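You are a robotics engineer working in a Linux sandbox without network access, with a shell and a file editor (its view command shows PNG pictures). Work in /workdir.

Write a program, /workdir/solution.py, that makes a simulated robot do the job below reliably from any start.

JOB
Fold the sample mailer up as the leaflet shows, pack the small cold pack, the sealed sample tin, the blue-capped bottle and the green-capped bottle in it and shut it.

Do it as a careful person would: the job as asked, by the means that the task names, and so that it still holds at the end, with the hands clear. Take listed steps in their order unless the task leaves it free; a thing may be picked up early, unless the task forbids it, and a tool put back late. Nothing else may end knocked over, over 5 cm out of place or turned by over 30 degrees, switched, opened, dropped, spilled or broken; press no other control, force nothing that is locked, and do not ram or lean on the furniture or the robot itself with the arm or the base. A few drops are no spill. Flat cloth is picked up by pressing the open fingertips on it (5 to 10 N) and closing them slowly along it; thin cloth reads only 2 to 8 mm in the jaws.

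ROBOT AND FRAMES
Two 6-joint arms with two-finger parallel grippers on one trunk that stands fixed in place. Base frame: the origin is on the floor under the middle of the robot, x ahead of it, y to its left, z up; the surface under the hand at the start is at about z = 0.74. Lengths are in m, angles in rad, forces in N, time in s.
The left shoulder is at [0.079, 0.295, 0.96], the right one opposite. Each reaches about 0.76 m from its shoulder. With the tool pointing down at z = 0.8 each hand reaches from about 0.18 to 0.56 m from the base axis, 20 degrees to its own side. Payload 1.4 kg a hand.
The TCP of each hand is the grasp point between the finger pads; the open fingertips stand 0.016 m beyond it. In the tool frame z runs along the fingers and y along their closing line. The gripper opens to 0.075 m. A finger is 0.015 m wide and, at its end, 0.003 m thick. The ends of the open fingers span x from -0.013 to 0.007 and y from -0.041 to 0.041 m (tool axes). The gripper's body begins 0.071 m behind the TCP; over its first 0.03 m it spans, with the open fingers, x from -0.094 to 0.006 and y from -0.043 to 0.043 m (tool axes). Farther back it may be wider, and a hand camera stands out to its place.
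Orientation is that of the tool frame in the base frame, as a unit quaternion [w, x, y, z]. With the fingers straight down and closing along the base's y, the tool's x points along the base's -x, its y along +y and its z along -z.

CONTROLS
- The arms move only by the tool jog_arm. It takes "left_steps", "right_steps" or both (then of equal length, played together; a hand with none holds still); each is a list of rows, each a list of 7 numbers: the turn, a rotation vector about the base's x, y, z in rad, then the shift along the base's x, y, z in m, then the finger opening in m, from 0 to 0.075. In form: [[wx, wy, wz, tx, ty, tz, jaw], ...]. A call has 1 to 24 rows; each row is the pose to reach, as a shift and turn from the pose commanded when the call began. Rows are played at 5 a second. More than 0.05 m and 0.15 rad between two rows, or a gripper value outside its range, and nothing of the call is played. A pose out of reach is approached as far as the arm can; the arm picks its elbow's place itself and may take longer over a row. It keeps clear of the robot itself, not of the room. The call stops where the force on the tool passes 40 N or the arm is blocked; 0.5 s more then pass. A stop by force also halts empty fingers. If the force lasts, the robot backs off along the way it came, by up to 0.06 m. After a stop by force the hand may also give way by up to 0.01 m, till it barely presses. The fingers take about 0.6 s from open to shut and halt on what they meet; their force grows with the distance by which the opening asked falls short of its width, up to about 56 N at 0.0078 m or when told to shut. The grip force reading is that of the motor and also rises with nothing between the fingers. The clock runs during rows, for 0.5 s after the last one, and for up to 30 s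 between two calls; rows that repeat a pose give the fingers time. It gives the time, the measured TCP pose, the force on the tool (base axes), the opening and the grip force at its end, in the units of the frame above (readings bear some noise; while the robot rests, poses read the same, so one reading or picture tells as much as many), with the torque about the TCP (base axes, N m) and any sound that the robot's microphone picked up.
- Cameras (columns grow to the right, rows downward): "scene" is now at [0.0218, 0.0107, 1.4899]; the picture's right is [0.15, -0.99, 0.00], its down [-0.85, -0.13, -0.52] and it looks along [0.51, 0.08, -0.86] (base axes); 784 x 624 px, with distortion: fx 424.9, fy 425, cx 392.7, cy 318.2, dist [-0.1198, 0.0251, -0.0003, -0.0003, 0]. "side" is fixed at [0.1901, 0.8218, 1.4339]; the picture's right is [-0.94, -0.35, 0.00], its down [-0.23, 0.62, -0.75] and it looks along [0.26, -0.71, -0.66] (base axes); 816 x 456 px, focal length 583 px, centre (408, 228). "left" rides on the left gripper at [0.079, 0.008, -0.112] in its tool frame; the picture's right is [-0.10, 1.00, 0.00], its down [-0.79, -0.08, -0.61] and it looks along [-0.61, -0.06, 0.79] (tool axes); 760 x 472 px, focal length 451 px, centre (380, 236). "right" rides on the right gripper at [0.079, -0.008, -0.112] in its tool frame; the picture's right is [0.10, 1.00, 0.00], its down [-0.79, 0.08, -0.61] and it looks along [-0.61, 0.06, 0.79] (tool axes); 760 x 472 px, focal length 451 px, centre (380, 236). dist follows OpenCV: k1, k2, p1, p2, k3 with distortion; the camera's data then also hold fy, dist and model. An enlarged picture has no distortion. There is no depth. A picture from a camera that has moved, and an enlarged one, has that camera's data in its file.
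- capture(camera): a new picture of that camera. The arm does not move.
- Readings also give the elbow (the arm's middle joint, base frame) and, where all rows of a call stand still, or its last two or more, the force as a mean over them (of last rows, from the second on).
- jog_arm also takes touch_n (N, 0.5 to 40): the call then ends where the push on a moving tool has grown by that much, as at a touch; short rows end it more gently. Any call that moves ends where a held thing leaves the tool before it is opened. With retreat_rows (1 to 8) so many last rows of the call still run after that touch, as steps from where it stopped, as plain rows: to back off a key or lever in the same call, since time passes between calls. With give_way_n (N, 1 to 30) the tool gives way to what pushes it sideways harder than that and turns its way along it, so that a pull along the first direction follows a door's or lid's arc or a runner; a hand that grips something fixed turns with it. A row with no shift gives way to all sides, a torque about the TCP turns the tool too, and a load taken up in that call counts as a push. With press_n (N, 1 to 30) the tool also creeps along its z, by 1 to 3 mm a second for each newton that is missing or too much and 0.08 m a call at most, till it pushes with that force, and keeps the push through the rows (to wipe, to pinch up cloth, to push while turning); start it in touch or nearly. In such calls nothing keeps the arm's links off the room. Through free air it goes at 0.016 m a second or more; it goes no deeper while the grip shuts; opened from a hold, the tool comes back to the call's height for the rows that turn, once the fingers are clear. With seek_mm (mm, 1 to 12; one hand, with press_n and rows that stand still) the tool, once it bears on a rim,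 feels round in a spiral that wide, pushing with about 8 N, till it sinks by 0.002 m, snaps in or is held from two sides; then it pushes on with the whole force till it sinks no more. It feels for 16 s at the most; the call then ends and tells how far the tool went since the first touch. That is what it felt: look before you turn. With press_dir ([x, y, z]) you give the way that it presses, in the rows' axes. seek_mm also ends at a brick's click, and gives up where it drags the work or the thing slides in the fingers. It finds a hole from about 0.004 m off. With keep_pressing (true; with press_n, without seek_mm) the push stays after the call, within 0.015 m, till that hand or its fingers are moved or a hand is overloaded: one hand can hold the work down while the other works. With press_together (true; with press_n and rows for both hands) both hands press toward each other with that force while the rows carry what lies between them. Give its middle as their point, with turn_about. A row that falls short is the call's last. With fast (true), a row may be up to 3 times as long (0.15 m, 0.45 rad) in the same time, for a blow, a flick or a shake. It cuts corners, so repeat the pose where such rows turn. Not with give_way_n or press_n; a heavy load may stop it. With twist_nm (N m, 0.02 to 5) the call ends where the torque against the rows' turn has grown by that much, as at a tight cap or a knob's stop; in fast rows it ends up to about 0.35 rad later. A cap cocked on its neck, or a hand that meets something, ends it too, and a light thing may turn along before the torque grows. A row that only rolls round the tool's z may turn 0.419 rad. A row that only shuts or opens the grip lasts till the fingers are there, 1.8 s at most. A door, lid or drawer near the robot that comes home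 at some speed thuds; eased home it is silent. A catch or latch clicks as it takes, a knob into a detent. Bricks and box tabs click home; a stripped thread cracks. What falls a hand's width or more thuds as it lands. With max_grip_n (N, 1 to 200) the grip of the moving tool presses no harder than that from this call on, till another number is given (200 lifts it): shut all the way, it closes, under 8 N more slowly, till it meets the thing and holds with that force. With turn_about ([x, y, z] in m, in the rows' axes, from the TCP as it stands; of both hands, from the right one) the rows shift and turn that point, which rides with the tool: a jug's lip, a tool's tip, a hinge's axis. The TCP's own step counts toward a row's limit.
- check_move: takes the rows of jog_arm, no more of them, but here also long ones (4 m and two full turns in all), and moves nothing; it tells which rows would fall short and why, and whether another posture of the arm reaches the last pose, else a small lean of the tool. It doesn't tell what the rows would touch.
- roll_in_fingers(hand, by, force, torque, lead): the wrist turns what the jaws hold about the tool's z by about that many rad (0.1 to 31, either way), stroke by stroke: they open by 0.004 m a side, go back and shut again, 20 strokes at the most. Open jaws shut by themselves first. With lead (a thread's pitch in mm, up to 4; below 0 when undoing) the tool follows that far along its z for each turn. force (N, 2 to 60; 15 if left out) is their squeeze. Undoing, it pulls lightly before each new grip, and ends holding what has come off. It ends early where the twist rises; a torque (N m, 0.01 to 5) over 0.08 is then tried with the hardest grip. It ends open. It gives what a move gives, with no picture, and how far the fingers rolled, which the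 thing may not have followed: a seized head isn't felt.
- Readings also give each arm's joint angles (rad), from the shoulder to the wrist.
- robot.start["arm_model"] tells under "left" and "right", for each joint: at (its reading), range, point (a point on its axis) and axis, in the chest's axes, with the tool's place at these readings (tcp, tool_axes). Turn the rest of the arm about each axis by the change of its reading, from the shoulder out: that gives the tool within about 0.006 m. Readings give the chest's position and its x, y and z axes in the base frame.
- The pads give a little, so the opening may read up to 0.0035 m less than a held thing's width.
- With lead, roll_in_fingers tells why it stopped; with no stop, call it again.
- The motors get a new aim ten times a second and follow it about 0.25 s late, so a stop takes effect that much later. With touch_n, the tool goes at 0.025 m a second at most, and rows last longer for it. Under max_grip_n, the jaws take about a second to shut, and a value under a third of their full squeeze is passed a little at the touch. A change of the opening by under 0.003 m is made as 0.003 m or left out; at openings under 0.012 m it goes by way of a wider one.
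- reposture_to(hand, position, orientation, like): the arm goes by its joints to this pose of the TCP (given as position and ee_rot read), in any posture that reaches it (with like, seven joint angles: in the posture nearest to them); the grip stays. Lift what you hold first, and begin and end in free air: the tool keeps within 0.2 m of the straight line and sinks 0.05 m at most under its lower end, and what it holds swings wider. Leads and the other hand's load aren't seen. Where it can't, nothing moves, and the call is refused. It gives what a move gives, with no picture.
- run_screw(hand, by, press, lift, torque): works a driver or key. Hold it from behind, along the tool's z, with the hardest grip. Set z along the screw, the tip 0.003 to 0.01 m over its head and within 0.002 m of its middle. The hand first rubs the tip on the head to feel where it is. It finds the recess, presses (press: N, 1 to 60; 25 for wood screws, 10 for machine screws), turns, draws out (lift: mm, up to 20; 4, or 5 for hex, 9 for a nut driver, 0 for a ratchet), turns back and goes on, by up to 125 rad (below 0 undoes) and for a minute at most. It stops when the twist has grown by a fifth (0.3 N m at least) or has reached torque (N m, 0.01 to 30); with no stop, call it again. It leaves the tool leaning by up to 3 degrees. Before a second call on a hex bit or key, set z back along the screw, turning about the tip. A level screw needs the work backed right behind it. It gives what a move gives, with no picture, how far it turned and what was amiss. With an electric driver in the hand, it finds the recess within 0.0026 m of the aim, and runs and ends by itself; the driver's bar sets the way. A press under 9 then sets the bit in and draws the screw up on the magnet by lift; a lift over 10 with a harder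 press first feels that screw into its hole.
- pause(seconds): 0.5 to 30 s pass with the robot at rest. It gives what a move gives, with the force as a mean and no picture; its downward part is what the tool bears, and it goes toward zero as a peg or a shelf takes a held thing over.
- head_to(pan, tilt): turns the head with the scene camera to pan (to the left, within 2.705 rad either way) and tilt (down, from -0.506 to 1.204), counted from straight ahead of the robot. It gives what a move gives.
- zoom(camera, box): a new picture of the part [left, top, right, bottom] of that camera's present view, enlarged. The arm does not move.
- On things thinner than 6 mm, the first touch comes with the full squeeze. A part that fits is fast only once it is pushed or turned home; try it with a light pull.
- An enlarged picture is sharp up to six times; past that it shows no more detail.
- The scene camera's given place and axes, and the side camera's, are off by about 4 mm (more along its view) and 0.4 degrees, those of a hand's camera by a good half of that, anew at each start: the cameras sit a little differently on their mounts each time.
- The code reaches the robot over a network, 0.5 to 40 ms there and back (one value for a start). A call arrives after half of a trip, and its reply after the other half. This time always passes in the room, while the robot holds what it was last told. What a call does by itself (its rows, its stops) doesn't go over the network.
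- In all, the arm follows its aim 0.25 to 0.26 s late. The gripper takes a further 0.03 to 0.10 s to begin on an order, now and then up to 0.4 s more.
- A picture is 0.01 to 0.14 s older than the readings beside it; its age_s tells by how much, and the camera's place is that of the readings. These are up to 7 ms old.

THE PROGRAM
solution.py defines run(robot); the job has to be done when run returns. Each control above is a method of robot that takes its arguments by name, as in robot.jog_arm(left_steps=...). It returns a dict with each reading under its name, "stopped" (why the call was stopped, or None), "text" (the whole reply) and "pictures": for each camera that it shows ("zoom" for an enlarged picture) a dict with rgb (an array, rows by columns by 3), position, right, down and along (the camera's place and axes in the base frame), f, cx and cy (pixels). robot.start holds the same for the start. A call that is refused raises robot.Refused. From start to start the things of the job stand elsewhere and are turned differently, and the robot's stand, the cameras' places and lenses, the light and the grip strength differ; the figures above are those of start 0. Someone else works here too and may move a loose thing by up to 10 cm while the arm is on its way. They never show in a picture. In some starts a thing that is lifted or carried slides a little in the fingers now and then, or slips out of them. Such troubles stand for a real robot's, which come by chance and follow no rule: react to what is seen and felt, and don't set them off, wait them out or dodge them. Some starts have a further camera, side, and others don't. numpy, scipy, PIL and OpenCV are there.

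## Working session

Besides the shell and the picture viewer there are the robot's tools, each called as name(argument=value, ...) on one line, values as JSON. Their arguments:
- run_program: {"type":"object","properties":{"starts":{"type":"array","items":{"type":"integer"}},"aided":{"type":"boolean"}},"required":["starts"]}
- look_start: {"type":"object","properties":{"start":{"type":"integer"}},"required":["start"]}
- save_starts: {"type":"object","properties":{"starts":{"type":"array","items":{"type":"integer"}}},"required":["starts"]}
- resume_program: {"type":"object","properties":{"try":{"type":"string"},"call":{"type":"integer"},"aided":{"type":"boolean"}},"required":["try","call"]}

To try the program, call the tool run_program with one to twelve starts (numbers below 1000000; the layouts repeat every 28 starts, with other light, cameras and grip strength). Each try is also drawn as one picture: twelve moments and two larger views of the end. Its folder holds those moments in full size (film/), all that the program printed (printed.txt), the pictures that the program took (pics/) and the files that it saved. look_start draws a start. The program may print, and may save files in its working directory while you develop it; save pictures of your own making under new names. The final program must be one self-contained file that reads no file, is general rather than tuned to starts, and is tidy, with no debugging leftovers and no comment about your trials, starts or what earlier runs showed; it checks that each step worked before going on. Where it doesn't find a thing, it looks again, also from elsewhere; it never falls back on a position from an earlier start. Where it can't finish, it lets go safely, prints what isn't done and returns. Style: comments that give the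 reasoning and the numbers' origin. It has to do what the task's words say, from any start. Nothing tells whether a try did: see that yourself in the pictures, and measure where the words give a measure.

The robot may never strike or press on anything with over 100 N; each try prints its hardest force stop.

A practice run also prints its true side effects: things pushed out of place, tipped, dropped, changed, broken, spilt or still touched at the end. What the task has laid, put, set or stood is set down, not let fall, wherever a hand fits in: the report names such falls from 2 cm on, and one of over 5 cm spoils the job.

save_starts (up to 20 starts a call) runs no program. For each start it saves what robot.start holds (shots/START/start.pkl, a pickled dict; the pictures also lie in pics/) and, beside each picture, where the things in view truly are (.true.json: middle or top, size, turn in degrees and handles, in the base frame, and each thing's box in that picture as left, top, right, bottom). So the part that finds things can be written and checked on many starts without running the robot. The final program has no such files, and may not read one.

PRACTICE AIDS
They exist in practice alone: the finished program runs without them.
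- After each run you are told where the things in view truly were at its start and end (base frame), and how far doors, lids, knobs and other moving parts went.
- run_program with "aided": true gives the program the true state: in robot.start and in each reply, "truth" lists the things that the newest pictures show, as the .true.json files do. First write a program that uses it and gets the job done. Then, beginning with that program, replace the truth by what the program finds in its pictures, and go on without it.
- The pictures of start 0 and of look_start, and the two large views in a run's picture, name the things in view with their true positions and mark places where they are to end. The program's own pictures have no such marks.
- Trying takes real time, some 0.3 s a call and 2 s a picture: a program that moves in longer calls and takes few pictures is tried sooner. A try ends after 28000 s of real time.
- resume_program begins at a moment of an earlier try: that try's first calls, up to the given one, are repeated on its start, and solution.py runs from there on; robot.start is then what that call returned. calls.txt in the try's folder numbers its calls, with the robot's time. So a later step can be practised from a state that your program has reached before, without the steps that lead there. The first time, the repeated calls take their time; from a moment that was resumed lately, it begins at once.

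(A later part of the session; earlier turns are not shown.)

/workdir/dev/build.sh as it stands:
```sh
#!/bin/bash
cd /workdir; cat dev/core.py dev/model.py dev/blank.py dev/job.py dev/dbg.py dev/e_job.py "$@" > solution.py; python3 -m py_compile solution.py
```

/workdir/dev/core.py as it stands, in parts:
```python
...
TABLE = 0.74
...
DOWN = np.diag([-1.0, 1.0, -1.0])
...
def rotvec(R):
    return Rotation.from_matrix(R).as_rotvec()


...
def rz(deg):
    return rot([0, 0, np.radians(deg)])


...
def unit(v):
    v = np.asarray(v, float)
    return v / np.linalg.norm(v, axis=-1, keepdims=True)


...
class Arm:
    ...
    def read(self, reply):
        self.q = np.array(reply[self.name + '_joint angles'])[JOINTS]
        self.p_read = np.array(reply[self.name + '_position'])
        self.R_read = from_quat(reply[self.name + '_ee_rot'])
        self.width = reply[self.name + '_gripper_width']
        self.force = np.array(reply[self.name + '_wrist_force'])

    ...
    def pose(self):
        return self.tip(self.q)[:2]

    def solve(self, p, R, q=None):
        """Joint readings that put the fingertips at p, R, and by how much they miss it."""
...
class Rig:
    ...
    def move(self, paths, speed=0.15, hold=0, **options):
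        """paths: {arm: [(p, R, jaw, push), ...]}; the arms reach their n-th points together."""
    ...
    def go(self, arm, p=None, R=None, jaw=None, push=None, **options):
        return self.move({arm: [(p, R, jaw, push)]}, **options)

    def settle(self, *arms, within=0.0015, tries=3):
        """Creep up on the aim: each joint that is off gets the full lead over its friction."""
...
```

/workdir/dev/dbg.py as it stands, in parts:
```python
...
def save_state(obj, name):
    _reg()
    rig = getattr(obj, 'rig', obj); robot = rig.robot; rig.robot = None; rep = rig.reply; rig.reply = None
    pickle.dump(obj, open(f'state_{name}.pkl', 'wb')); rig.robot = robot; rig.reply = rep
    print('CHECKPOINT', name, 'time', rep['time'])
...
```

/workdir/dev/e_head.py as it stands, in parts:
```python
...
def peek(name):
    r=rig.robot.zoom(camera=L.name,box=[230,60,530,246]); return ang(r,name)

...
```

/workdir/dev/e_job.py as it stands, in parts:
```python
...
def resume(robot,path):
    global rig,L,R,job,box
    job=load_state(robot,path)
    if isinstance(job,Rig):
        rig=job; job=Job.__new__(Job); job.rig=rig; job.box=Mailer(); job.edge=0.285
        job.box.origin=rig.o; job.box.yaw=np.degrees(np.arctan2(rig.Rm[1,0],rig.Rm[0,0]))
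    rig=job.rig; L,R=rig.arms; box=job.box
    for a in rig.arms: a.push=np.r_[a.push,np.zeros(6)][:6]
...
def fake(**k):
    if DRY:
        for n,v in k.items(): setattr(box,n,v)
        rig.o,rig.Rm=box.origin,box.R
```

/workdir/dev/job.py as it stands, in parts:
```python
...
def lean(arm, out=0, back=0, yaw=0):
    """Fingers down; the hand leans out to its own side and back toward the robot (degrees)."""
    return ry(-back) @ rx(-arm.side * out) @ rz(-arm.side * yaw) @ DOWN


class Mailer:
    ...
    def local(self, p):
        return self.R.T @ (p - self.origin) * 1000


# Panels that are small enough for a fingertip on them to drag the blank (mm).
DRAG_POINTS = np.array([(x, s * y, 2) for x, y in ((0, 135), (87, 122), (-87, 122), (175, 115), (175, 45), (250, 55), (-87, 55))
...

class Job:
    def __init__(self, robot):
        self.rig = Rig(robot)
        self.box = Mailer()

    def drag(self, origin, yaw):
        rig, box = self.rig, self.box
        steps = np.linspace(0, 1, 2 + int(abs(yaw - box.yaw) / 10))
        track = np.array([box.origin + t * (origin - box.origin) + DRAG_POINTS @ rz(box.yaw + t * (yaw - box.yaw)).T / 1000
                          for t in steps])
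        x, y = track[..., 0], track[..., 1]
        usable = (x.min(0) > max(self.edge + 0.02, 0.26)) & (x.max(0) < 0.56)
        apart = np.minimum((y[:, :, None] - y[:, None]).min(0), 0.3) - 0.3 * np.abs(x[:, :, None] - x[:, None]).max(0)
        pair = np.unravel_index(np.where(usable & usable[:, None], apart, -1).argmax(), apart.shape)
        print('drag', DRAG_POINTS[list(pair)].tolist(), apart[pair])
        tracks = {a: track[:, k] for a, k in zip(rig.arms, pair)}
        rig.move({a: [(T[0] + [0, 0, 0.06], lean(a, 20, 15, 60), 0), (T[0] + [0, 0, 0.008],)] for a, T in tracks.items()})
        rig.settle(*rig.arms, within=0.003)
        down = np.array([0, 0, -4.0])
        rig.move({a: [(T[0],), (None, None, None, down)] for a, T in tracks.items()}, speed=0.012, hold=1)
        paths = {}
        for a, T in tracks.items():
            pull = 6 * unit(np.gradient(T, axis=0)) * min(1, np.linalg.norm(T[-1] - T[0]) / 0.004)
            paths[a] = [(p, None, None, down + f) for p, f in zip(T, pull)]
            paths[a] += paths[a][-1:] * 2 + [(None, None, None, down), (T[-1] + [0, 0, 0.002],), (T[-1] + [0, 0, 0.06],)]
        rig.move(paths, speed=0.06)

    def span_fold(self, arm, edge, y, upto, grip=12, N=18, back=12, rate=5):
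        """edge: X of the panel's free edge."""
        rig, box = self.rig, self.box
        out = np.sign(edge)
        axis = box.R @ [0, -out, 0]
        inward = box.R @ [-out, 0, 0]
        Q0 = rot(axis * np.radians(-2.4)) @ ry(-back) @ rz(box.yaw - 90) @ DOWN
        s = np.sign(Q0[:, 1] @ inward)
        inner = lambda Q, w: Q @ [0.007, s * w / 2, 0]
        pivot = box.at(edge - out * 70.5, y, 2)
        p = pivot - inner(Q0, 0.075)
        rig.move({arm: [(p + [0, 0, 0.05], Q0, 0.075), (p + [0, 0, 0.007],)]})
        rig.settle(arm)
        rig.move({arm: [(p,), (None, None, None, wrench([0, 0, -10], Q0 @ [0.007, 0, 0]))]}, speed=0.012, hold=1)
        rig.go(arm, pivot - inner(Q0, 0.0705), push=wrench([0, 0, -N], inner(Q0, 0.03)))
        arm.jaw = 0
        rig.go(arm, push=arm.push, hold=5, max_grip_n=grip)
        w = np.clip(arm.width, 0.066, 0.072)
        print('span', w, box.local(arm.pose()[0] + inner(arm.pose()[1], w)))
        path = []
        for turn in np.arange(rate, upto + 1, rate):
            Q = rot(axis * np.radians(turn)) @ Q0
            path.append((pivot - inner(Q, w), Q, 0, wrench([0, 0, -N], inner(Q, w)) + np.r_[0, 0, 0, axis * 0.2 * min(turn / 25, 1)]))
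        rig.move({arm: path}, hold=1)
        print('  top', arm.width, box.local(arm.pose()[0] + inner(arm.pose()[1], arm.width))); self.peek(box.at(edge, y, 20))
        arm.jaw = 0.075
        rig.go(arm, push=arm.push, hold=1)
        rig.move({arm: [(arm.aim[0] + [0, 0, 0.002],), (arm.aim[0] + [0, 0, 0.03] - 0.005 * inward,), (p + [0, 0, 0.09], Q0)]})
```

```bash
cd /workdir; cat dev/geo.py dev/off.py dev/dry.py dev/mont.py; cat dev/e_cal.py dev/blank.py
```

```text
# offline clearance model and drawing (dev only)
import pickle
def _line(a,b,n): return [np.array(a,float)+(np.array(b,float)-a)*t for t in np.linspace(0,1,n)]
def hand_spheres(jaw):
    """tool frame about the shut tips, mm: x,y,z,r,tag (0 tip, 1 finger, 2 body, 3 camera)"""
    S=[]
    for s in (1,-1):
        for h in (1.5,6,12,18,25,32,40,48,56,63,70,77):
            t=3+0.12*h if h<25 else min(24,6+0.4*(h-25)); w=6+h if h<=56 else min(97,62+(h-56)*2.5)
            r=min(t/2,4)
            for x in np.linspace(6-r,-w+r,int((w+6)/9)+2):
                for y in {r,t-r}: S.append([x,s*(jaw*500+y),-h,r,0 if h<20 else 1])
    for x in np.linspace(-87,-4,7):
        for y in np.linspace(-31,31,5): S.append([x,y,-91,12,2])
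    for h in range(110,200,15): S.append([-44,0,-h,29,2])
    S.append([-82,0,-115,15,2])
    for x in range(-10,70,10): S.append([x,0,-138,6,3])
    S.append([85,0,-138,20,3])
    return np.array(S)
def arm_spheres(a,q,jaw):
    p,R,axes,pts=a.chain(q); tip=p+R@TIP
    S=hand_spheres(jaw); out=np.c_[tip+S[:,:3]@R.T/1000,S[:,3]/1000,S[:,4]]
    ex=[]
    for d in (0.0,0.015,0.028): ex.append([*(pts[4]+d*axes[4]),0.034,4])
    for P in _line(pts[3],pts[4]+0.0*axes[4],5): ex.append([*P,0.034,4])
    for d in (-0.015,0.015): ex.append([*(pts[3]+d*axes[3]),0.036,4])
    for P in _line(pts[3],pts[2],9)[1:]: ex.append([*P,0.04,5])
    out=np.r_[out,ex]
    # carry over to the calibrated pose
    pt,Rt,_=a.tip(q); out[:,:3]=(out[:,:3]-tip)@(Rt@R.T).T+pt
    return out
def poly_dist(P,poly):
    """P in the flat blank's frame (mm) to the panel's mid-plane polygon"""
    A=np.array(poly,float); B=np.roll(A,-1,0); d=B-A
    t=np.clip(((P[:,None,:2]-A)*d).sum(2)/(d*d).sum(1),0,1)
    e=np.linalg.norm(P[:,None,:2]-A-t[...,None]*d,axis=2).min(1)
    c=((A[:,1]>P[:,1:2])!=(B[:,1]>P[:,1:2]))&(P[:,0:1]<A[:,0]+d[:,0]*(P[:,1:2]-A[:,1])/np.where(d[:,1]==0,1e-9,d[:,1]))
    e[c.sum(1)%2==1]=0
    return np.hypot(e,P[:,2]-1.5)-1.5
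TAGS=['tip','finger','body','cam','wrist','forearm']
def clearance(S,o,Rm,angles,below=8):
    P=(S[:,:3]-o)@Rm*1000; out={}
    for n,(Q,t) in panel_frames(angles).items():
        d=poly_dist((P-t)@Q,PANELS[n][3])-S[:,3]*1000; k=d.argmin()
        if d[k]<below: out[n]=(round(d[k]),TAGS[int(S[k,4])])
    m=S[:,4]>0; z=P[m,2]-S[m,3]*1000
    if z.min()<30 and S[m][z.argmin(),4]>1: out['table']=(round(z.min()),TAGS[int(S[m][z.argmin(),4])])
    return out
def gap(S,T):
    d=np.linalg.norm(S[:,None,:3]-T[None,:,:3],axis=2)-S[:,None,3]-T[None,:,3]; i,j=np.unravel_index(d.argmin(),d.shape)
    return round(d[i,j]*1000),TAGS[int(S[i,4])],TAGS[int(T[j,4])]
def draw(Ss,o,Rm,angles,size=380,scale=0.75,title=''):
    ims=[]
    for V in (np.array([[0,-1,0],[-1,0,0],[0,0,-1.]]),np.array([[0,-1,0],[0,0,-1],[1,0,0.]]),np.array([[-1,0,0],[0,0,-1],[0,-1,0.]])):
        im=np.full((size,size,3),255,np.uint8); items=[]; c=np.array([20,0,110])
        uv=lambda P: ((P-c)@V[:2].T*scale+size/2).astype(np.int32)
        for n,(Q,t) in panel_frames(angles).items():
            P=np.array([[*p,1.5] for p in PANELS[n][3]])@Q.T+t; items.append((P.mean(0)@V[2],'p',uv(P)))
        for k,S in enumerate(Ss):
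            P=(S[:,:3]-o)@Rm*1000
            for p,r,g in zip(P,S[:,3],S[:,4]): items.append((p@V[2],'s',(uv(p),max(1,int(r*1000*scale)),(200-25*int(g),120,60) if k==0 else (60,120,200-25*int(g)))))
        for _,kind,d in sorted(items,key=lambda x:-x[0]):
            if kind=='p': cv2.fillPoly(im,[d],(140,190,225))
            else: cv2.circle(im,tuple(map(int,d[0])),d[1],d[2],-1)
        for _,kind,d in items:
            if kind=='p': cv2.polylines(im,[d],True,(0,0,0),1)
        ims.append(im)
    im=np.hstack(ims); cv2.putText(im,title,(4,14),0,0.45,(0,0,200)); return im
def offline(start=0):
    s=pickle.load(open(f'/workdir/shots/{start}/start.pkl','rb')); return [Arm(n,s) for n in SIDE]
def beam(S):
    d=np.hypot(np.maximum(S[:,0]-0.153,0),np.maximum(np.abs(S[:,2]-0.862)-0.031,0))-S[:,3]; return round(d.min()*1000)
import numpy as np
np.set_printoptions(precision=2,suppress=True,linewidth=200)
for f in ('core','model','geo'): exec(open(f'/workdir/dev/{f}.py').read())
L,R=offline()
o=np.array([0.37,0,0.74]); Rm=np.eye(3)
def M(x,y,z): return o+Rm@np.array([x,y,z])/1000
def H(a,yaw=0,out=0,back=0): return Rm@ry(-back)@rx(-a.side*out)@rz(-a.side*yaw)@DOWN
def put(a,p,Q,jaw=0):
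    best=min((a.solve(p,Q,np.array(q0)) for q0 in (a.q_aim,[0.7*a.side,0.7,1.7,0.3,1.57,0],)),key=lambda x:x[1]); a.q_aim=best[0]
    return arm_spheres(a,best[0],jaw),best[0],best[1]
def pushed(a,q,f,jaw): return arm_spheres(a,q+a.tip(q)[2][:3].T@np.array(f,float)/STIFFNESS,jaw)
def on(panel,ang,pt,Q=np.eye(3)):
    Rp,t=panel_frames(ang)[panel]; return M(*(Rp@np.array(pt,float)+t)),Rm@Rp@Q
def low(S):
    m=S[:,4]>1; z=S[m,2]-S[m,3]-0.74; k=z.argmin(); return round(z[k]*1000),TAGS[int(S[m][k,4])]
def show(tag,a,p,Q,jaw,ang,below=3):
    S,q,m=put(a,p,Q,jaw); c=clearance(S,o,Rm,ang,below); c.pop('table',0)
    print(tag,f'miss{m*1000:.0f}',q.round(2),'low',low(S),'beam',beam(S),c); return S
"""dry run of solution.py against an ideal robot: python errors, IK misses, arm-arm and beam gaps"""
import sys, os, pickle, numpy as np
os.makedirs('/tmp/dry',exist_ok=True); os.chdir('/tmp/dry')
G={'__name__':'devmod'}; exec(open('/workdir/solution.py').read(),G); exec(open('/workdir/dev/geo.py').read(),G)
class Fake:
    class Refused(Exception): pass
    def __init__(s):
        s.s0=pickle.load(open('/workdir/shots/0/start.pkl','rb')); s.arms={n:G['Arm'](n,s.s0) for n in ('left','right')}
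        s.t=0; s.n=0; s.jaw={n:0.075 for n in s.arms}; s.start=dict(s.s0); s.rig=None
        s.truth=None
    def sync(s,rig):
        s.rig=rig
        for a in rig.arms: b=s.arms[a.name]; b.q=a.q.copy(); b.cmd=a.cmd; s.jaw[a.name]=a.jaw
    def reply(s):
        r={'time':round(s.t,1),'stopped':None,'text':'','pictures':{k:s.s0['pictures']['scene' if k=='zoom' else k] for k in ('left','right','scene','side','zoom')}}
        o,Rm=s.rig.o,s.rig.Rm
        r['truth']=[{'name':'sample mailer','centre':[*o[:2].round(3).tolist(),0.741],'yaw':round(np.degrees(np.arctan2(Rm[1,0],Rm[0,0]))-90),'tilt':0}]+[{'name':'sample mailer '+n,'now':float(os.environ.get('ANG',30))} for n in G['PANELS'] if n!='base' and os.environ.get('ANG')]
        for n,a in s.arms.items():
            p,R=a.chain(a.q)[:2]; r[n+'_joint angles']=list(np.insert(a.q,2,0)); r[n+'_position']=list(p); r[n+'_ee_rot']=G['to_quat'](R)
            r[n+'_gripper_width']=s.jaw[n]; r[n+'_wrist_force']=[0,0,0]; r[n+'_torque']=[0,0,0]; r[n+'_gripper_force']=0
        return r
    def goto(s,n,p,R):
        a=s.arms[n]; a.q,miss=a.solve(p+R@G['TIP'],R,a.q); return miss
    def check(s):
        S={n:G['arm_spheres'](a,a.q,s.jaw[n]) for n,a in s.arms.items()}
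        return G['gap'](S['left'],S['right']),min(G['beam'](x) for x in S.values())
    def jog_arm(s,**k):
        s.n+=1; rows={n:k[n+'_steps'] for n in s.arms if n+'_steps' in k}; c0={n:s.arms[n].cmd for n in rows}; worst=((999,),999); miss=0
        for i in range(len(next(iter(rows.values())))):
            for n in rows:
                r=rows[n][i]; a=s.arms[n]; a.cmd=(c0[n][0]+r[3:6],G['rot'](r[:3])@c0[n][1]); miss=max(miss,s.goto(n,*a.cmd)); s.jaw[n]=r[6]
            s.t+=0.2
            if i%3==0 or i==len(rows[n])-1:
                g,b=s.check(); worst=(min(worst[0],g),min(worst[1],b))
        s.t+=0.5
        if worst[0][0]<25 or worst[1]<15 or miss>0.003: print(f'  DRY call {s.n}: gap {worst[0]} beam {worst[1]} miss {miss:.3f}', [f.lineno for f in __import__('traceback').extract_stack()[1:-3]][-2:])
        return s.reply()
    def reposture_to(s,hand,position,orientation,like=None):
        s.arms[hand].cmd=(np.array(position),G['from_quat'](orientation)); s.goto(hand,*s.arms[hand].cmd); s.t+=2; return s.reply()
    def pause(s,seconds): s.t+=seconds; return s.reply()
    def capture(s,camera): return s.reply()
    def zoom(s,camera,box): return s.reply()
    def head_to(s,**k): return s.reply()
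robot=Fake(); ls=G['load_state']
def load_state(rb,path):
    obj=ls(rb,path); rb.sync(getattr(obj,'rig',obj)); return obj
G['load_state']=load_state; G['save_state']=lambda *a: None
G['run'](robot); print('dry time',round(robot.t),'calls',robot.n)
import sys
from PIL import Image, ImageDraw
# usage: mont.py cols width files...
cols=int(sys.argv[1]); w=int(sys.argv[2]); fs=sys.argv[3:]
ims=[Image.open(f).convert('RGB') for f in fs]
ims=[i.resize((w,int(i.size[1]*w/i.size[0])),Image.LANCZOS) for i in ims]
rows=[ims[k:k+cols] for k in range(0,len(ims),cols)]
H=sum(max(i.size[1] for i in r) for r in rows)
W=Image.new('RGB',(cols*w,H)); y=0; k=0
for r in rows:
    for c,i in enumerate(r):
        W.paste(i,(c*w,y)); ImageDraw.Draw(W).text((c*w+3,y+3),fs[k].split('/')[-1][:-4],fill=(255,255,0)); k+=1
    y+=max(i.size[1] for i in r)
W.save('/tmp/m.png')
def run(robot):
    rig=Rig(robot); L,R=rig.arms
    t=[t for t in robot.start['truth'] if t['name']=='sample mailer'][0]
    o=np.array([*t['centre'][:2],0.74]); Rm=rz(t['yaw']+90)
    rig.scene=View(robot.start['pictures']['scene']); rig.sidev=View(robot.start['pictures']['side']); rig.o=o; rig.Rm=Rm
    for a in rig.arms: rig.reposture(a,np.array([0.3,0.4*a.side,0.96]),DOWN)
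    for a in rig.arms:
        s=a.side
        for k,(x,y,z,roll,pitch,yaw) in enumerate([(-.03,.12,.10,0,-15,20),(-.04,.06,.07,35,-10,0),(0,.12,.07,40,0,60),(.02,.04,.08,10,-35,40),(-.07,.0,.07,0,0,-20),(-.06,.1,.07,0,-30,90),(0.02,.1,.06,20,-40,-10)]):
            rig.go(a,o+[x,y*s,z],rx(-s*roll)@ry(pitch)@rz(-s*yaw)@DOWN,0.0,speed=0.2)
            e=(a.pose()[0]-a.aim[0])*1000; rig.settle(a); print('err',e.round(1),((a.pose()[0]-a.aim[0])*1000).round(1),(a.bias*1000).round(0))
            if sight(rig,a,o,Rm): res=a.calibrate()
        print(res.round(1),(a.cal*1000).round(1))
        rig.go(a,[0.33,0.36*s,0.9],DOWN,speed=0.2)
    save_state(rig,'cal')

# ---------------------------------------------------------------- the flat blank
OUTLINE = [
    [(-108.3, 0), (-109.8, 5.6), (-113.8, 9.6), (-119.3, 11.2), (-119.3, 100.2)],
    [(-117.1, 100.2), (-116, 124.8), (-101.6, 150), (-60.5, 150)],
    [(-55.6, 152), (-55.6, 168.7)], [(-51.9, 168.7), (-47.8, 237)],
    [(47.8, 237), (51.9, 168.7)], [(55.5, 168.7), (55.5, 152)],
    [(61.5, 150), (101.6, 150), (116, 124.8), (117.1, 100.2)],
    [(124.3, 103), (128.3, 112), (134.2, 120.8), (142.2, 129.8), (153, 139), (166.6, 148.3), (198.3, 148.3),
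     (218.3, 93.3)],
    [(224.5, 87.7), (262, 87.7), (270, 86.2), (277.6, 81.4), (282.4, 74.2), (284, 65.8), (284, 0)],
    [(17, 94.5), (40, 94.5), (40, 99), (17, 99), (17, 94.5)],
    [(-40, 94.5), (-17, 94.5), (-17, 99), (-40, 99), (-40, 94.5)]]


def outline_samples(step=3.0):
    P, N = [], []
    for k, line in enumerate(OUTLINE):
        for a, b in zip(np.array(line[:-1], float), np.array(line[1:], float)):
            length = np.linalg.norm(b - a)
            d = (b - a) / length
            n = max(1, int((length - 2) / step))
            for t in (np.arange(n) + 0.5) / n:
                p = a + d * (1 + t * (length - 2))
                for s in (1, -1):
                    P.append([p[0] / 1000, s * p[1] / 1000, BOARD])
                    N.append([-d[1], s * d[0], 0])
    return np.array(P), np.array(N)


EDGE_POINTS, EDGE_NORMALS = outline_samples()


def card_maps(rgb):
    """How card-coloured each pixel is (0 to 1), and where the robot's black parts hide the view."""
    f = cv2.GaussianBlur(rgb.astype(np.float32), (0, 0), 0.8)
    brown, light = f[..., 0] - 0.5 * (f[..., 1] + f[..., 2]), f.mean(2)
    card = brown > 0.6 * np.percentile(brown, 99)
    brown /= max(np.median(brown[card]), 1.0)
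    box = np.ones((7, 7), np.uint8)
    dark = ((light < 0.5 * np.median(light[card])) & (brown < 0.3)).astype(np.uint8)
    return np.clip(brown, 0, 1), cv2.dilate(cv2.morphologyEx(dark, cv2.MORPH_OPEN, box), box).astype(np.float32)


def fit_camera(view, P, N, radii=(60, 40, 25, 12, 6, 4, 3)):
    """The camera pose at which the edge points P (outward normals N) lie on the card's edges."""
    card, dark = card_maps(view.rgb)
    c, R = view.c, view.R
    for r in np.repeat(radii, 2):
        uv = view.project(P, c, R)
        along = view.project(P + 1e-3 * np.cross([0, 0, 1], N), c, R) - uv
        n = unit(np.c_[along[:, 1], -along[:, 0]] + 1e-9)
        n *= np.sign((n * (view.project(P + 1e-3 * N, c, R) - uv)).sum(1))[:, None]
        ds = max(0.5, r / 20)
        s = np.arange(-r - 2 * ds, r + 2.1 * ds, ds)
        line = uv[:, None] + s[None, :, None] * n[:, None]
        g, hidden = view.sample(card, line), view.sample(dark, line, 1) > 0
        cross = (g[:, :-1] >= 0.5) & (g[:, 1:] < 0.5) & ~hidden[:, :-1] & ~hidden[:, 1:]
        at = s[:-1] + ds * (g[:, :-1] - 0.5) / np.maximum(g[:, :-1] - g[:, 1:], 1e-6)
        ok = cross.any(1) & ((P - c) @ R[:, 2] > 0.03)
        y = at[np.arange(len(P)), np.argmin(np.where(cross, np.abs(at), 1e9), 1)][ok]
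        J = np.stack([((view.project(P[ok], c + e[:3], rot(e[3:]) @ R) - uv[ok]) * n[ok]).sum(1) / 1e-5
                      for e in 1e-5 * np.eye(6)], 1)
        w = np.ones(len(y))
        for _ in range(5):
            H = J.T @ (J * w[:, None])
            x = np.linalg.solve(H + r * r * np.diag([1e3] * 3 + [10.0] * 3), J.T @ (w * y))
            w = 1 / (1 + ((y - J @ x) / (r / 5)) ** 2) ** 2
        c, R = c + x[:3], rot(x[3:]) @ R
    seen = ~hidden.any(1)
    return c, R, H, int((np.abs(y) < 1.5).sum()), int(seen.sum())


def sight(rig, arm, origin, Rm):
    rig.pause()
    view = View(rig.robot.capture(camera=arm.name)['pictures'][arm.name])
    mount = arm.mount(view)
    view.c, view.R = arm.camera(mount, arm.q)
    c, R, H, good, seen = fit_camera(view, origin + EDGE_POINTS @ Rm.T, EDGE_NORMALS @ Rm.T)
    print('sight', arm.name, good, seen, ((c - view.c) * 1000).round(1), np.degrees(rotvec(R @ view.R.T)).round(1))
    if good < 80 or good < 0.7 * seen:
        return False
    # The model's own scatter (0.6 mm, 0.002 rad at the hand) comes on top of the fit's.
    cov = 10 * np.linalg.inv(H + np.eye(6)) + np.diag([0.0006 ** 2] * 3 + [0.002 ** 2] * 3)
    arm.sights.append((arm.q.copy(), mount, c, R, np.linalg.cholesky(np.linalg.inv(cov)).T))
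    return True
```

View /workdir/runs/030_start0/film.png

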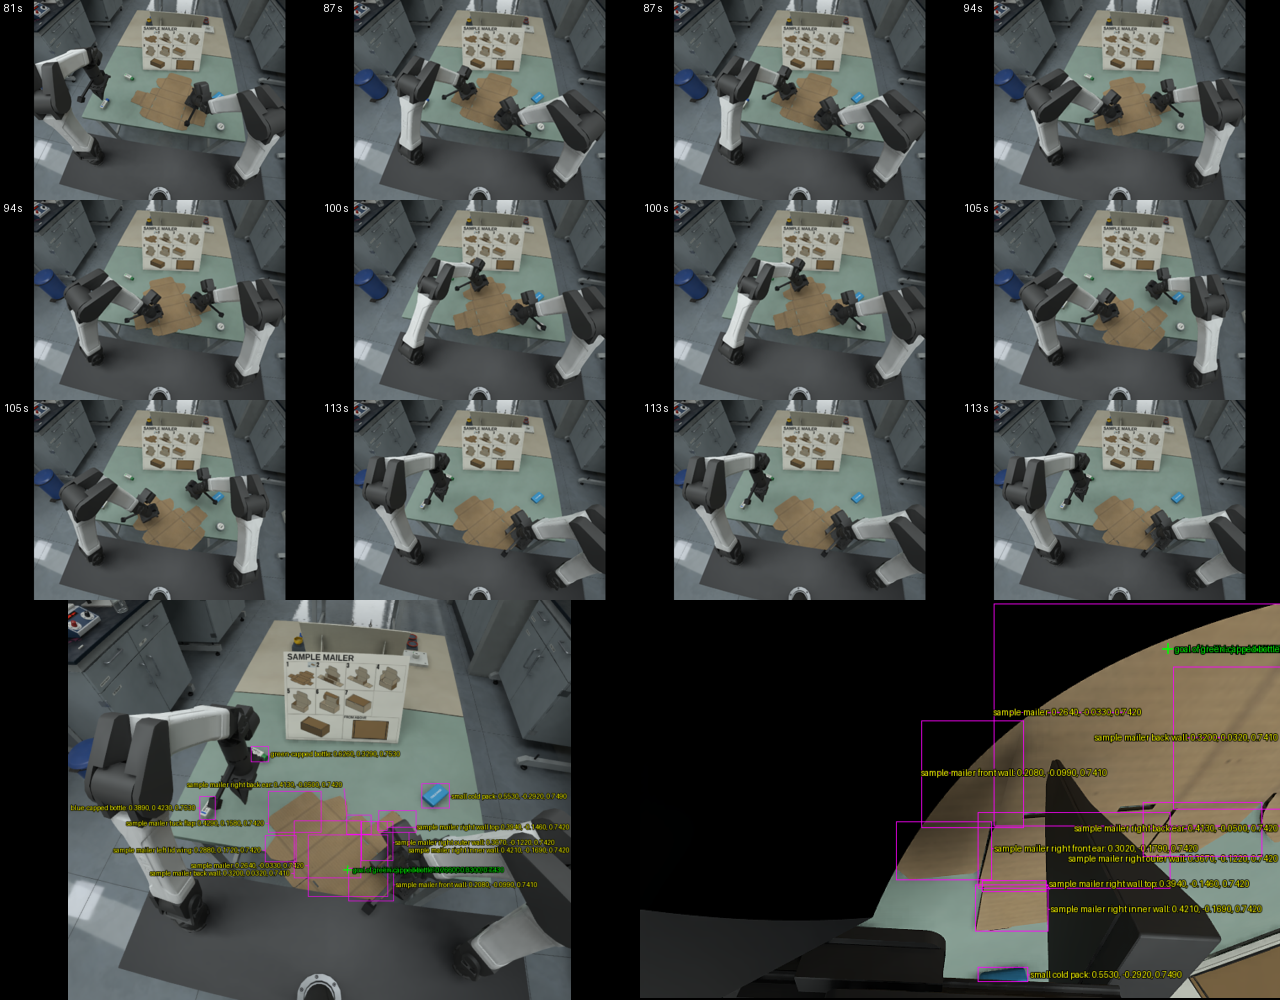

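```bash
cd /workdir; ls runs/030_start0/film runs/030_start0/pics; cat runs/030_start0/calls.txt | tail -15 | cut -c1-250; python3 - <<'E'
from PIL import Image
import glob
fs=sorted(glob.glob('/workdir/runs/030_start0/film/*'))
ims=[Image.open(f) for f in fs]
print([i.size for i in ims])
sel=[1,3,5,7]
W=Image.new('RGB',(1400,1000))
for k,i in enumerate(sel):
    im=ims[i]; w,h=im.size
    W.paste(im.crop((int(w*.27),int(h*.28),int(w*.87),int(h*.82))).resize((700,500),Image.LANCZOS),((k%2)*700,(k//2)*500))
W.save('/tmp/m.png')
E
```

```text
runs/030_start0/film:
00_81s.png
01_87s.png
02_87s.png
03_94s.png
04_94s.png
05_100s.png
06_100s.png
07_105s.png
08_105s.png
09_113s.png
10_113s.png
11_113s.png

runs/030_start0/pics:
088_zoom.json
088_zoom.png
095_zoom.json
095_zoom.png
64 80.7 s pause
65 80.8 s capture
66 83.4 s jog_arm
67 86.6 s jog_arm
68 88.5 s jog_arm
69 94.1 s jog_arm
70 95.6 s jog_arm
71 95.7 s zoom
72 98.0 s jog_arm
73 100.0 s jog_arm
74 105.4 s jog_arm
75 108.0 s jog_arm
76 108.0 s zoom
77 110.8 s jog_arm
78 113.1 s jog_arm
[(640, 400), (640, 400), (640, 400), (640, 400), (640, 400), (640, 400), (640, 400), (640, 400), (640, 400), (640, 400), (640, 400), (640, 400)]
```

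View /tmp/m.png

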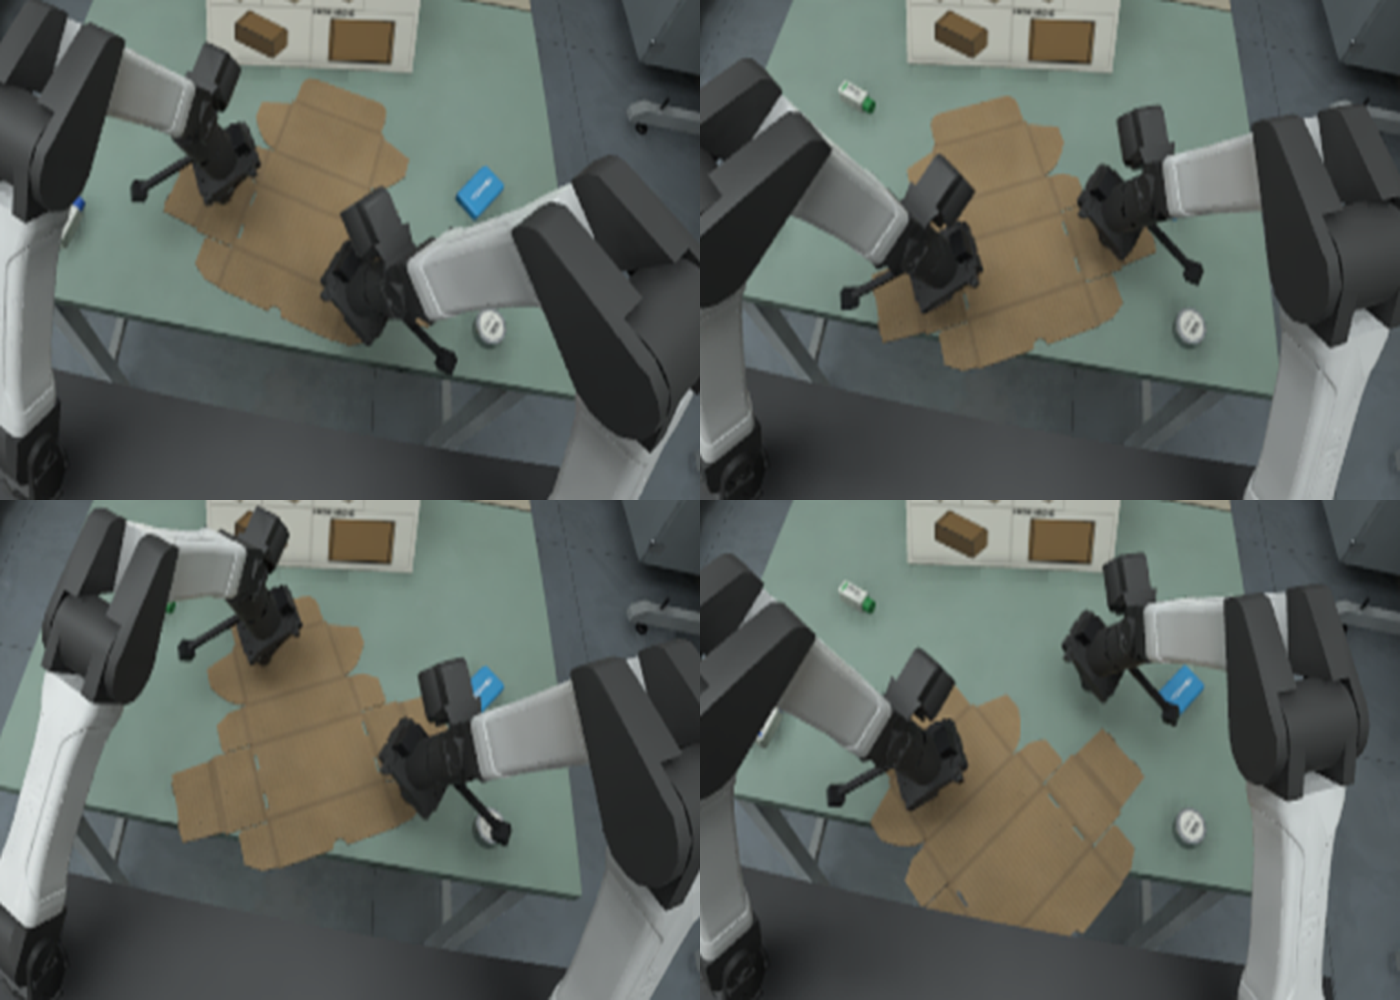

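```bash
cd /workdir
python3 - <<'E'
import re
s=open('/workdir/dev/job.py').read()
a=s.index('# Panels that are small enough'); b=s.index('class Job:')
s=s[:a]+s[b:]
a=s.index('    def drag('); b=s.index('    def span_fold')
s=s[:a]+'''    def twist(self, arm, pole, turn, N=14):
        rig = self.rig
        first = np.degrees(np.arctan2(*(pole - arm.points[0])[1::-1])) - turn / 2
        hand = lambda t: rz(first + t) @ DOWN
        at = lambda t, z=0: pole + [0, 0, 0.002 + z] - hand(t) @ [0.003, 0, 0]
        rig.move({arm: [(at(0, 0.06), hand(0), 0.075), (at(0, 0.007),)]})
        rig.settle(arm)
        down = [0, 0, -N]
        rig.move({arm: [(at(0),), (None, None, None, down)]}, speed=0.012, hold=1)
        print('  pressed', arm.force, (arm.pose()[0] - at(0)) * 1000, np.degrees(rotvec(arm.pose()[1] @ hand(0).T)))
        path = [(at(t), hand(t), None, down + [0, 0, 0.5 * N * 0.038 * np.sign(turn)]) for t in np.linspace(0, turn, 2 + int(abs(turn) / 5))]
        rig.move({arm: path}, hold=2)
        print('  turned', arm.force, (arm.pose()[0] - at(turn)) * 1000, np.degrees(rotvec(arm.pose()[1] @ hand(turn).T)))
        rig.move({arm: [(None, None, None, down), (at(turn, 0.002),), (at(turn, 0.08),)]})

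'''+s[b:]
open('/workdir/dev/job.py','w').write(s)
E
cat > dev/x.py <<'E'
def pole_of(box,origin,yaw):
    Q=rz(yaw-box.yaw)[:2,:2]
    return np.r_[np.linalg.solve(np.eye(2)-Q,origin[:2]-Q@box.origin[:2]),TABLE]
@guard
def run(robot):
    resume(robot,'/workdir/runs/007_start0/state_cal.pkl')
    o=np.array([0.38,-0.05,0.74]); P=pole_of(box,o,90); print(P,box.local(P))
    job.twist(R,P,90-box.yaw); fake(origin=o,yaw=90)
    rig.move({a:[([0.36,a.side*0.27,0.86],DOWN)] for a in rig.arms})
    job.peek(cam='scene',half=200,update=True)
    if abs(box.yaw-90)>15: return
    save_state(job,'turned')
    job.span_fold(R,-119.3,-40,50); job.peek(box.at(-100,0,0),update=True); rig.go(R,[0.36,-0.27,0.86],DOWN)
    job.span_fold(L,284,0,50); job.peek(box.at(250,0,0),update=True)
    save_state(job,'spans')
E
dev/build.sh dev/x.py; python3 dev/dry.py
```

```text
[ 0.437  -0.0349  0.74  ] [ 15.1358 -56.962    0.    ]
  pressed [0 0 0] [-14.0435 -24.4728 -47.7047] [-5.2089  2.3032  0.3477]
  turned [0 0 0] [-15.9797  -3.7551 -34.229 ] [-0.3274  3.3539  2.3911]
   truth  [0.38, -0.05, 0.741] y90 t0 
span 0.066 [-75.7538  -1.9125 -39.2184]
  top 0.0 [-49.7729 -33.9526 -45.1568]
   truth  [0.38, -0.05, 0.741] y90 t0 
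   truth  [0.38, -0.05, 0.741] y90 t0 
span 0.066 [233.3281  40.1045 -34.3134]
  top 0.0 [212.8962   7.5239 -36.018 ]
   truth  [0.38, -0.05, 0.741] y90 t0 
   truth  [0.38, -0.05, 0.741] y90 t0 
dry time 55 calls 29
```

resume_program(try="runs/007_start0", call=66, aided=true)

```text
start 0: the program ran to its end; ended at 103 s after 9 calls; force stops 0; side effects: none; picture: runs/031_start0/film.png
truly, at the start (base frame, m): sample mailer middle [0.434, 0.024, 0.741], turned -102.0 degrees; small cold pack middle [0.553, -0.292, 0.749], turned -42.0 degrees; sample mailer inside top [0.438, 0.023, 0.743], turned -102.0 degrees; sealed sample tin middle [0.346, -0.294, 0.751], turned 144.0 degrees; blue-capped bottle middle [0.389, 0.423, 0.753], turned -12.0 degrees; green-capped bottle middle [0.626, 0.329, 0.753], turned -111.0 degrees; sample mailer right front ear middle [0.324, -0.079, 0.741], turned to -0.0 degrees (shut 90.0, open 0.0); sample mailer left front ear middle [0.377, 0.163, 0.741], turned to -0.0 degrees (shut 90.0, open 0.0); sample mailer right outer wall middle [0.405, -0.109, 0.741], turned to -0.0 degrees (shut 90.0, open 0.0); sample mailer right wall top middle [0.397, -0.144, 0.741], turned to 0.0 degrees (shut 90.0, open 0.0); sample mailer right inner wall middle [0.39, -0.179, 0.741], turned to 0.0 degrees (shut 90.0, open 0.0); sample mailer front wall middle [0.35, 0.042, 0.741], turned to 0.0 degrees (shut 90.0, open 0.0); sample mailer left wall top middle [0.47, 0.192, 0.741], turned to 0.0 degrees (shut 90.0, open 0.0); sample mailer left outer wall middle [0.463, 0.157, 0.741], turned to -0.0 degrees (shut 90.0, open 0.0); sample mailer left inner wall middle [0.478, 0.226, 0.741], turned to 0.0 degrees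 (shut 90.0, open 0.0); sample mailer right back ear middle [0.49, -0.115, 0.741], turned to 0.0 degrees (shut 90.0, open 0.0)
truly, at the end (base frame, m): sample mailer middle [0.42, 0.024, 0.742], turned -89.0 degrees; small cold pack middle [0.553, -0.292, 0.749], turned -42.0 degrees; sample mailer inside top [0.424, 0.024, 0.743], turned -89.0 degrees; sealed sample tin middle [0.346, -0.294, 0.751], turned 144.0 degrees; blue-capped bottle middle [0.389, 0.423, 0.753], turned -12.0 degrees; green-capped bottle middle [0.626, 0.329, 0.753], turned -111.0 degrees; sample mailer left inner wall middle [0.418, 0.231, 0.742], turned to -0.0 degrees (shut 90.0, open 0.0); sample mailer left wall top middle [0.419, 0.196, 0.742], turned to -0.0 degrees (shut 90.0, open 0.0); sample mailer right inner wall middle [0.422, -0.183, 0.742], turned to -0.0 degrees (shut 90.0, open 0.0); sample mailer left outer wall middle [0.419, 0.16, 0.742], turned to 0.0 degrees (shut 90.0, open 0.0); sample mailer left front ear middle [0.334, 0.147, 0.742], turned to 0.0 degrees (shut 90.0, open 0.0); sample mailer right wall top middle [0.422, -0.148, 0.742], turned to -0.0 degrees (shut 90.0, open 0.0); sample mailer right outer wall middle [0.421, -0.112, 0.742], turned to 0.0 degrees (shut 90.0, open 0.0); sample mailer right front ear middle [0.336, -0.101, 0.742], turned to 0.1 degrees (shut 90.0, open 0.0); sample mailer left back ear middle [0.504, 0.148, 0.742], turned to 0.0 degrees (shut 90.0, open 0.0); sample mailer right back ear middle [0.506, -0.099, 0.742], turned to 0.1 degrees (shut 90.0, open 0.0)
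truly, parts that move: sample mailer right front ear turns from 90 (shut) to 0 (open) degrees: -0 at the start, -0 to 0.1 on the way, 0.1 at the end; sample mailer left front ear turns from 90 (shut) to 0 (open) degrees: -0 at the start, -0 to -0 on the way, 0 at the end; sample mailer right outer wall turns from 90 (shut) to 0 (open) degrees: -0 at the start, -0 to -0 on the way, 0 at the end; sample mailer right wall top turns from 90 (shut) to 0 (open) degrees: 0 at the start, 0 to 0 on the way, -0 at the end; sample mailer right inner wall turns from 90 (shut) to 0 (open) degrees: 0 at the start, 0 to 0 on the way, -0 at the end; sample mailer front wall turns from 90 (shut) to 0 (open) degrees: 0 at the start, 0 to 0.1 on the way, 0.1 at the end; sample mailer left wall top turns from 90 (shut) to 0 (open) degrees: 0 at the start, 0 to 0 on the way, -0 at the end; sample mailer left outer wall turns from 90 (shut) to 0 (open) degrees: -0 at the start, -0 to 0.2 on the way, 0 at the end
[ 0.437  -0.0349  0.74  ] [ 15.1358 -56.962    0.    ]
  pressed [ 3.9  2.4 16.9] [ 2.1119 -0.6667 -0.7798] [-0.0573 -0.2789 -0.3305]
  turned [ 0.8 -1.4 13.4] [ -7.0916 -24.0577   0.2178] [-5.4708  1.1383 -0.4243]
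   truth  [0.42, 0.024, 0.742] y1.0 t0
```

```bash
cd /workdir
python3 - <<'E'
s=open('/workdir/dev/job.py').read()
a=s.index('    def twist('); b=s.index('    def span_fold')
s=s[:a]+'''    def swing(self, pole, handle, turn, pin=5, N=8, F=6):
        rig = self.rig
        L, R = rig.arms
        T = np.array([pole + rz(t) @ (handle - pole) for t in np.linspace(0, turn, 2 + int(abs(turn) / 8))]) + [0, 0, 0.002]
        start = {L: T[0], R: pole + [0, 0, 0.002]}
        rig.move({a: [(p + [0, 0, 0.06], lean(a, 20, 15, 60), 0), (p + [0, 0, 0.006],)] for a, p in start.items()})
        rig.settle(*rig.arms, within=0.003)
        down = {L: np.array([0, 0, -N]), R: np.array([0, 0, -pin])}
        rig.move({a: [(p,), (None, None, None, down[a])] for a, p in start.items()}, speed=0.012, hold=1)
        pull = F * unit(np.gradient(T, axis=0))
        path = [(p, None, None, down[L] + f) for p, f in zip(T, pull)]
        rig.move({L: path}, speed=0.06, hold=2)
        print('  swung', [(a.force, (a.pose()[0] - a.aim[0]) * 1000) for a in rig.arms])
        rig.move({a: [(None, None, None, down[a] / 2), (a.aim[0] + [0, 0, 0.002],), (a.aim[0] + [0, 0, 0.06],)] for a in rig.arms})

'''+s[b:]
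open('/workdir/dev/job.py','w').write(s)
s=open('/workdir/dev/x.py').read()
s=s.replace("job.twist(R,P,90-box.yaw)","job.swing(P,box.at(130,70,0),90-box.yaw)")
open('/workdir/dev/x.py','w').write(s)
E
dev/build.sh dev/x.py; python3 dev/dry.py
```

```text
[ 0.437  -0.0349  0.74  ] [ 15.1358 -56.962    0.    ]
  swung [(array([0, 0, 0]), array([-46.8636,   1.312 , -13.3337])), (array([0, 0, 0]), array([-15.291 , -16.4562, -21.08  ]))]
   truth  [0.38, -0.05, 0.741] y90 t0 
span 0.066 [-75.7252  -1.9416 -39.2205]
  top 0.0 [-49.7494 -33.9642 -45.1774]
   truth  [0.38, -0.05, 0.741] y90 t0 
   truth  [0.38, -0.05, 0.741] y90 t0 
span 0.066 [233.5128  39.9571 -33.9714]
  top 0.0 [213.0859   7.3673 -35.582 ]
   truth  [0.38, -0.05, 0.741] y90 t0 
   truth  [0.38, -0.05, 0.741] y90 t0 
dry time 55 calls 30
```

resume_program(try="runs/007_start0", call=66, aided=true)

```text
start 0: the program ran to its end; ended at 104 s after 10 calls; force stops 0; side effects: none; picture: runs/032_start0/film.png
truly, at the start (base frame, m): sample mailer middle [0.434, 0.024, 0.741], turned -102.0 degrees; small cold pack middle [0.553, -0.292, 0.749], turned -42.0 degrees; sample mailer inside top [0.438, 0.023, 0.743], turned -102.0 degrees; sealed sample tin middle [0.346, -0.294, 0.751], turned 144.0 degrees; blue-capped bottle middle [0.389, 0.423, 0.753], turned -12.0 degrees; green-capped bottle middle [0.626, 0.329, 0.753], turned -111.0 degrees; sample mailer right front ear middle [0.324, -0.079, 0.741], turned to -0.0 degrees (shut 90.0, open 0.0); sample mailer left front ear middle [0.377, 0.163, 0.741], turned to -0.0 degrees (shut 90.0, open 0.0); sample mailer right outer wall middle [0.405, -0.109, 0.741], turned to -0.0 degrees (shut 90.0, open 0.0);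 sample mailer right wall top middle [0.397, -0.144, 0.741], turned to 0.0 degrees (shut 90.0, open 0.0); sample mailer right inner wall middle [0.39, -0.179, 0.741], turned to 0.0 degrees (shut 90.0, open 0.0); sample mailer front wall middle [0.35, 0.042, 0.741], turned to 0.0 degrees (shut 90.0, open 0.0); sample mailer left wall top middle [0.47, 0.192, 0.741], turned to 0.0 degrees (shut 90.0, open 0.0); sample mailer left outer wall middle [0.463, 0.157, 0.741], turned to -0.0 degrees (shut 90.0, open 0.0); sample mailer left inner wall middle [0.478, 0.226, 0.741], turned to 0.0 degrees (shut 90.0, open 0.0); sample mailer right back ear middle [0.49, -0.115, 0.741], turned to 0.0 degrees (shut 90.0, open 0.0)
truly, at the end (base frame, m): sample mailer middle [0.361, -0.021, 0.741], turned -35.0 degrees; small cold pack middle [0.553, -0.292, 0.749], turned -42.0 degrees; sample mailer inside top [0.363, -0.018, 0.743], turned -35.0 degrees; sealed sample tin middle [0.346, -0.294, 0.751], turned 144.0 degrees; blue-capped bottle middle [0.389, 0.423, 0.753], turned -12.0 degrees; green-capped bottle middle [0.626, 0.329, 0.753], turned -111.0 degrees; sample mailer left lid wing middle [0.363, 0.185, 0.742], turned to 0.2 degrees (shut 90.0, open 0.0); sample mailer right front ear middle [0.414, -0.162, 0.742], turned to 0.2 degrees (shut 90.0, open 0.0); sample mailer left back ear middle [0.308, 0.119, 0.742], turned to 0.0 degrees (shut 90.0, open 0.0); sample mailer tuck flap middle [0.505, 0.186, 0.742], turned to -0.0 degrees (shut 90.0, open 0.0); sample mailer lid middle [0.459, 0.119, 0.742], turned to 0.0 degrees (shut 90.0, open 0.0); sample mailer front wall middle [0.311, -0.092, 0.742], turned to 0.2 degrees (shut 90.0, open 0.0); sample mailer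 right outer wall middle [0.472, -0.099, 0.742], turned to 0.0 degrees (shut 90.0, open 0.0); sample mailer right wall top middle [0.502, -0.12, 0.742], turned to -0.0 degrees (shut 90.0, open 0.0); sample mailer right inner wall middle [0.531, -0.14, 0.742], turned to -0.0 degrees (shut 90.0, open 0.0); sample mailer back wall middle [0.41, 0.05, 0.741], turned to -0.0 degrees (shut 90.0, open 0.0)
truly, parts that move: sample mailer right front ear turns from 90 (shut) to 0 (open) degrees: -0 at the start, -0 to 0.2 on the way, 0.2 at the end; sample mailer left front ear turns from 90 (shut) to 0 (open) degrees: -0 at the start, -0 to -0 on the way, -0 at the end; sample mailer right outer wall turns from 90 (shut) to 0 (open) degrees: -0 at the start, -0 to -0 on the way, 0 at the end; sample mailer right wall top turns from 90 (shut) to 0 (open) degrees: 0 at the start, 0 to 0 on the way, -0 at the end; sample mailer right inner wall turns from 90 (shut) to 0 (open) degrees: 0 at the start, 0 to 0 on the way, -0 at the end; sample mailer front wall turns from 90 (shut) to 0 (open) degrees: 0 at the start, 0 to 0.2 on the way, 0.2 at the end; sample mailer left wall top turns from 90 (shut) to 0 (open) degrees: 0 at the start, 0 to 0 on the way, -0 at the end; sample mailer left outer wall turns from 90 (shut) to 0 (open) degrees: -0 at the start, -0 to 0.1 on the way, 0 at the end
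[ 0.437  -0.0349  0.74  ] [ 15.1358 -56.962    0.    ]
  swung [(array([4.4, 2.4, 5.3]), array([-4.3769, -2.7275,  0.3028])), (array([-2.3, -1.9, 10.9]), array([-7.7563, -0.5341,  2.8671]))]
   truth  [0.361, -0.021, 0.741] y55.0 t0
```

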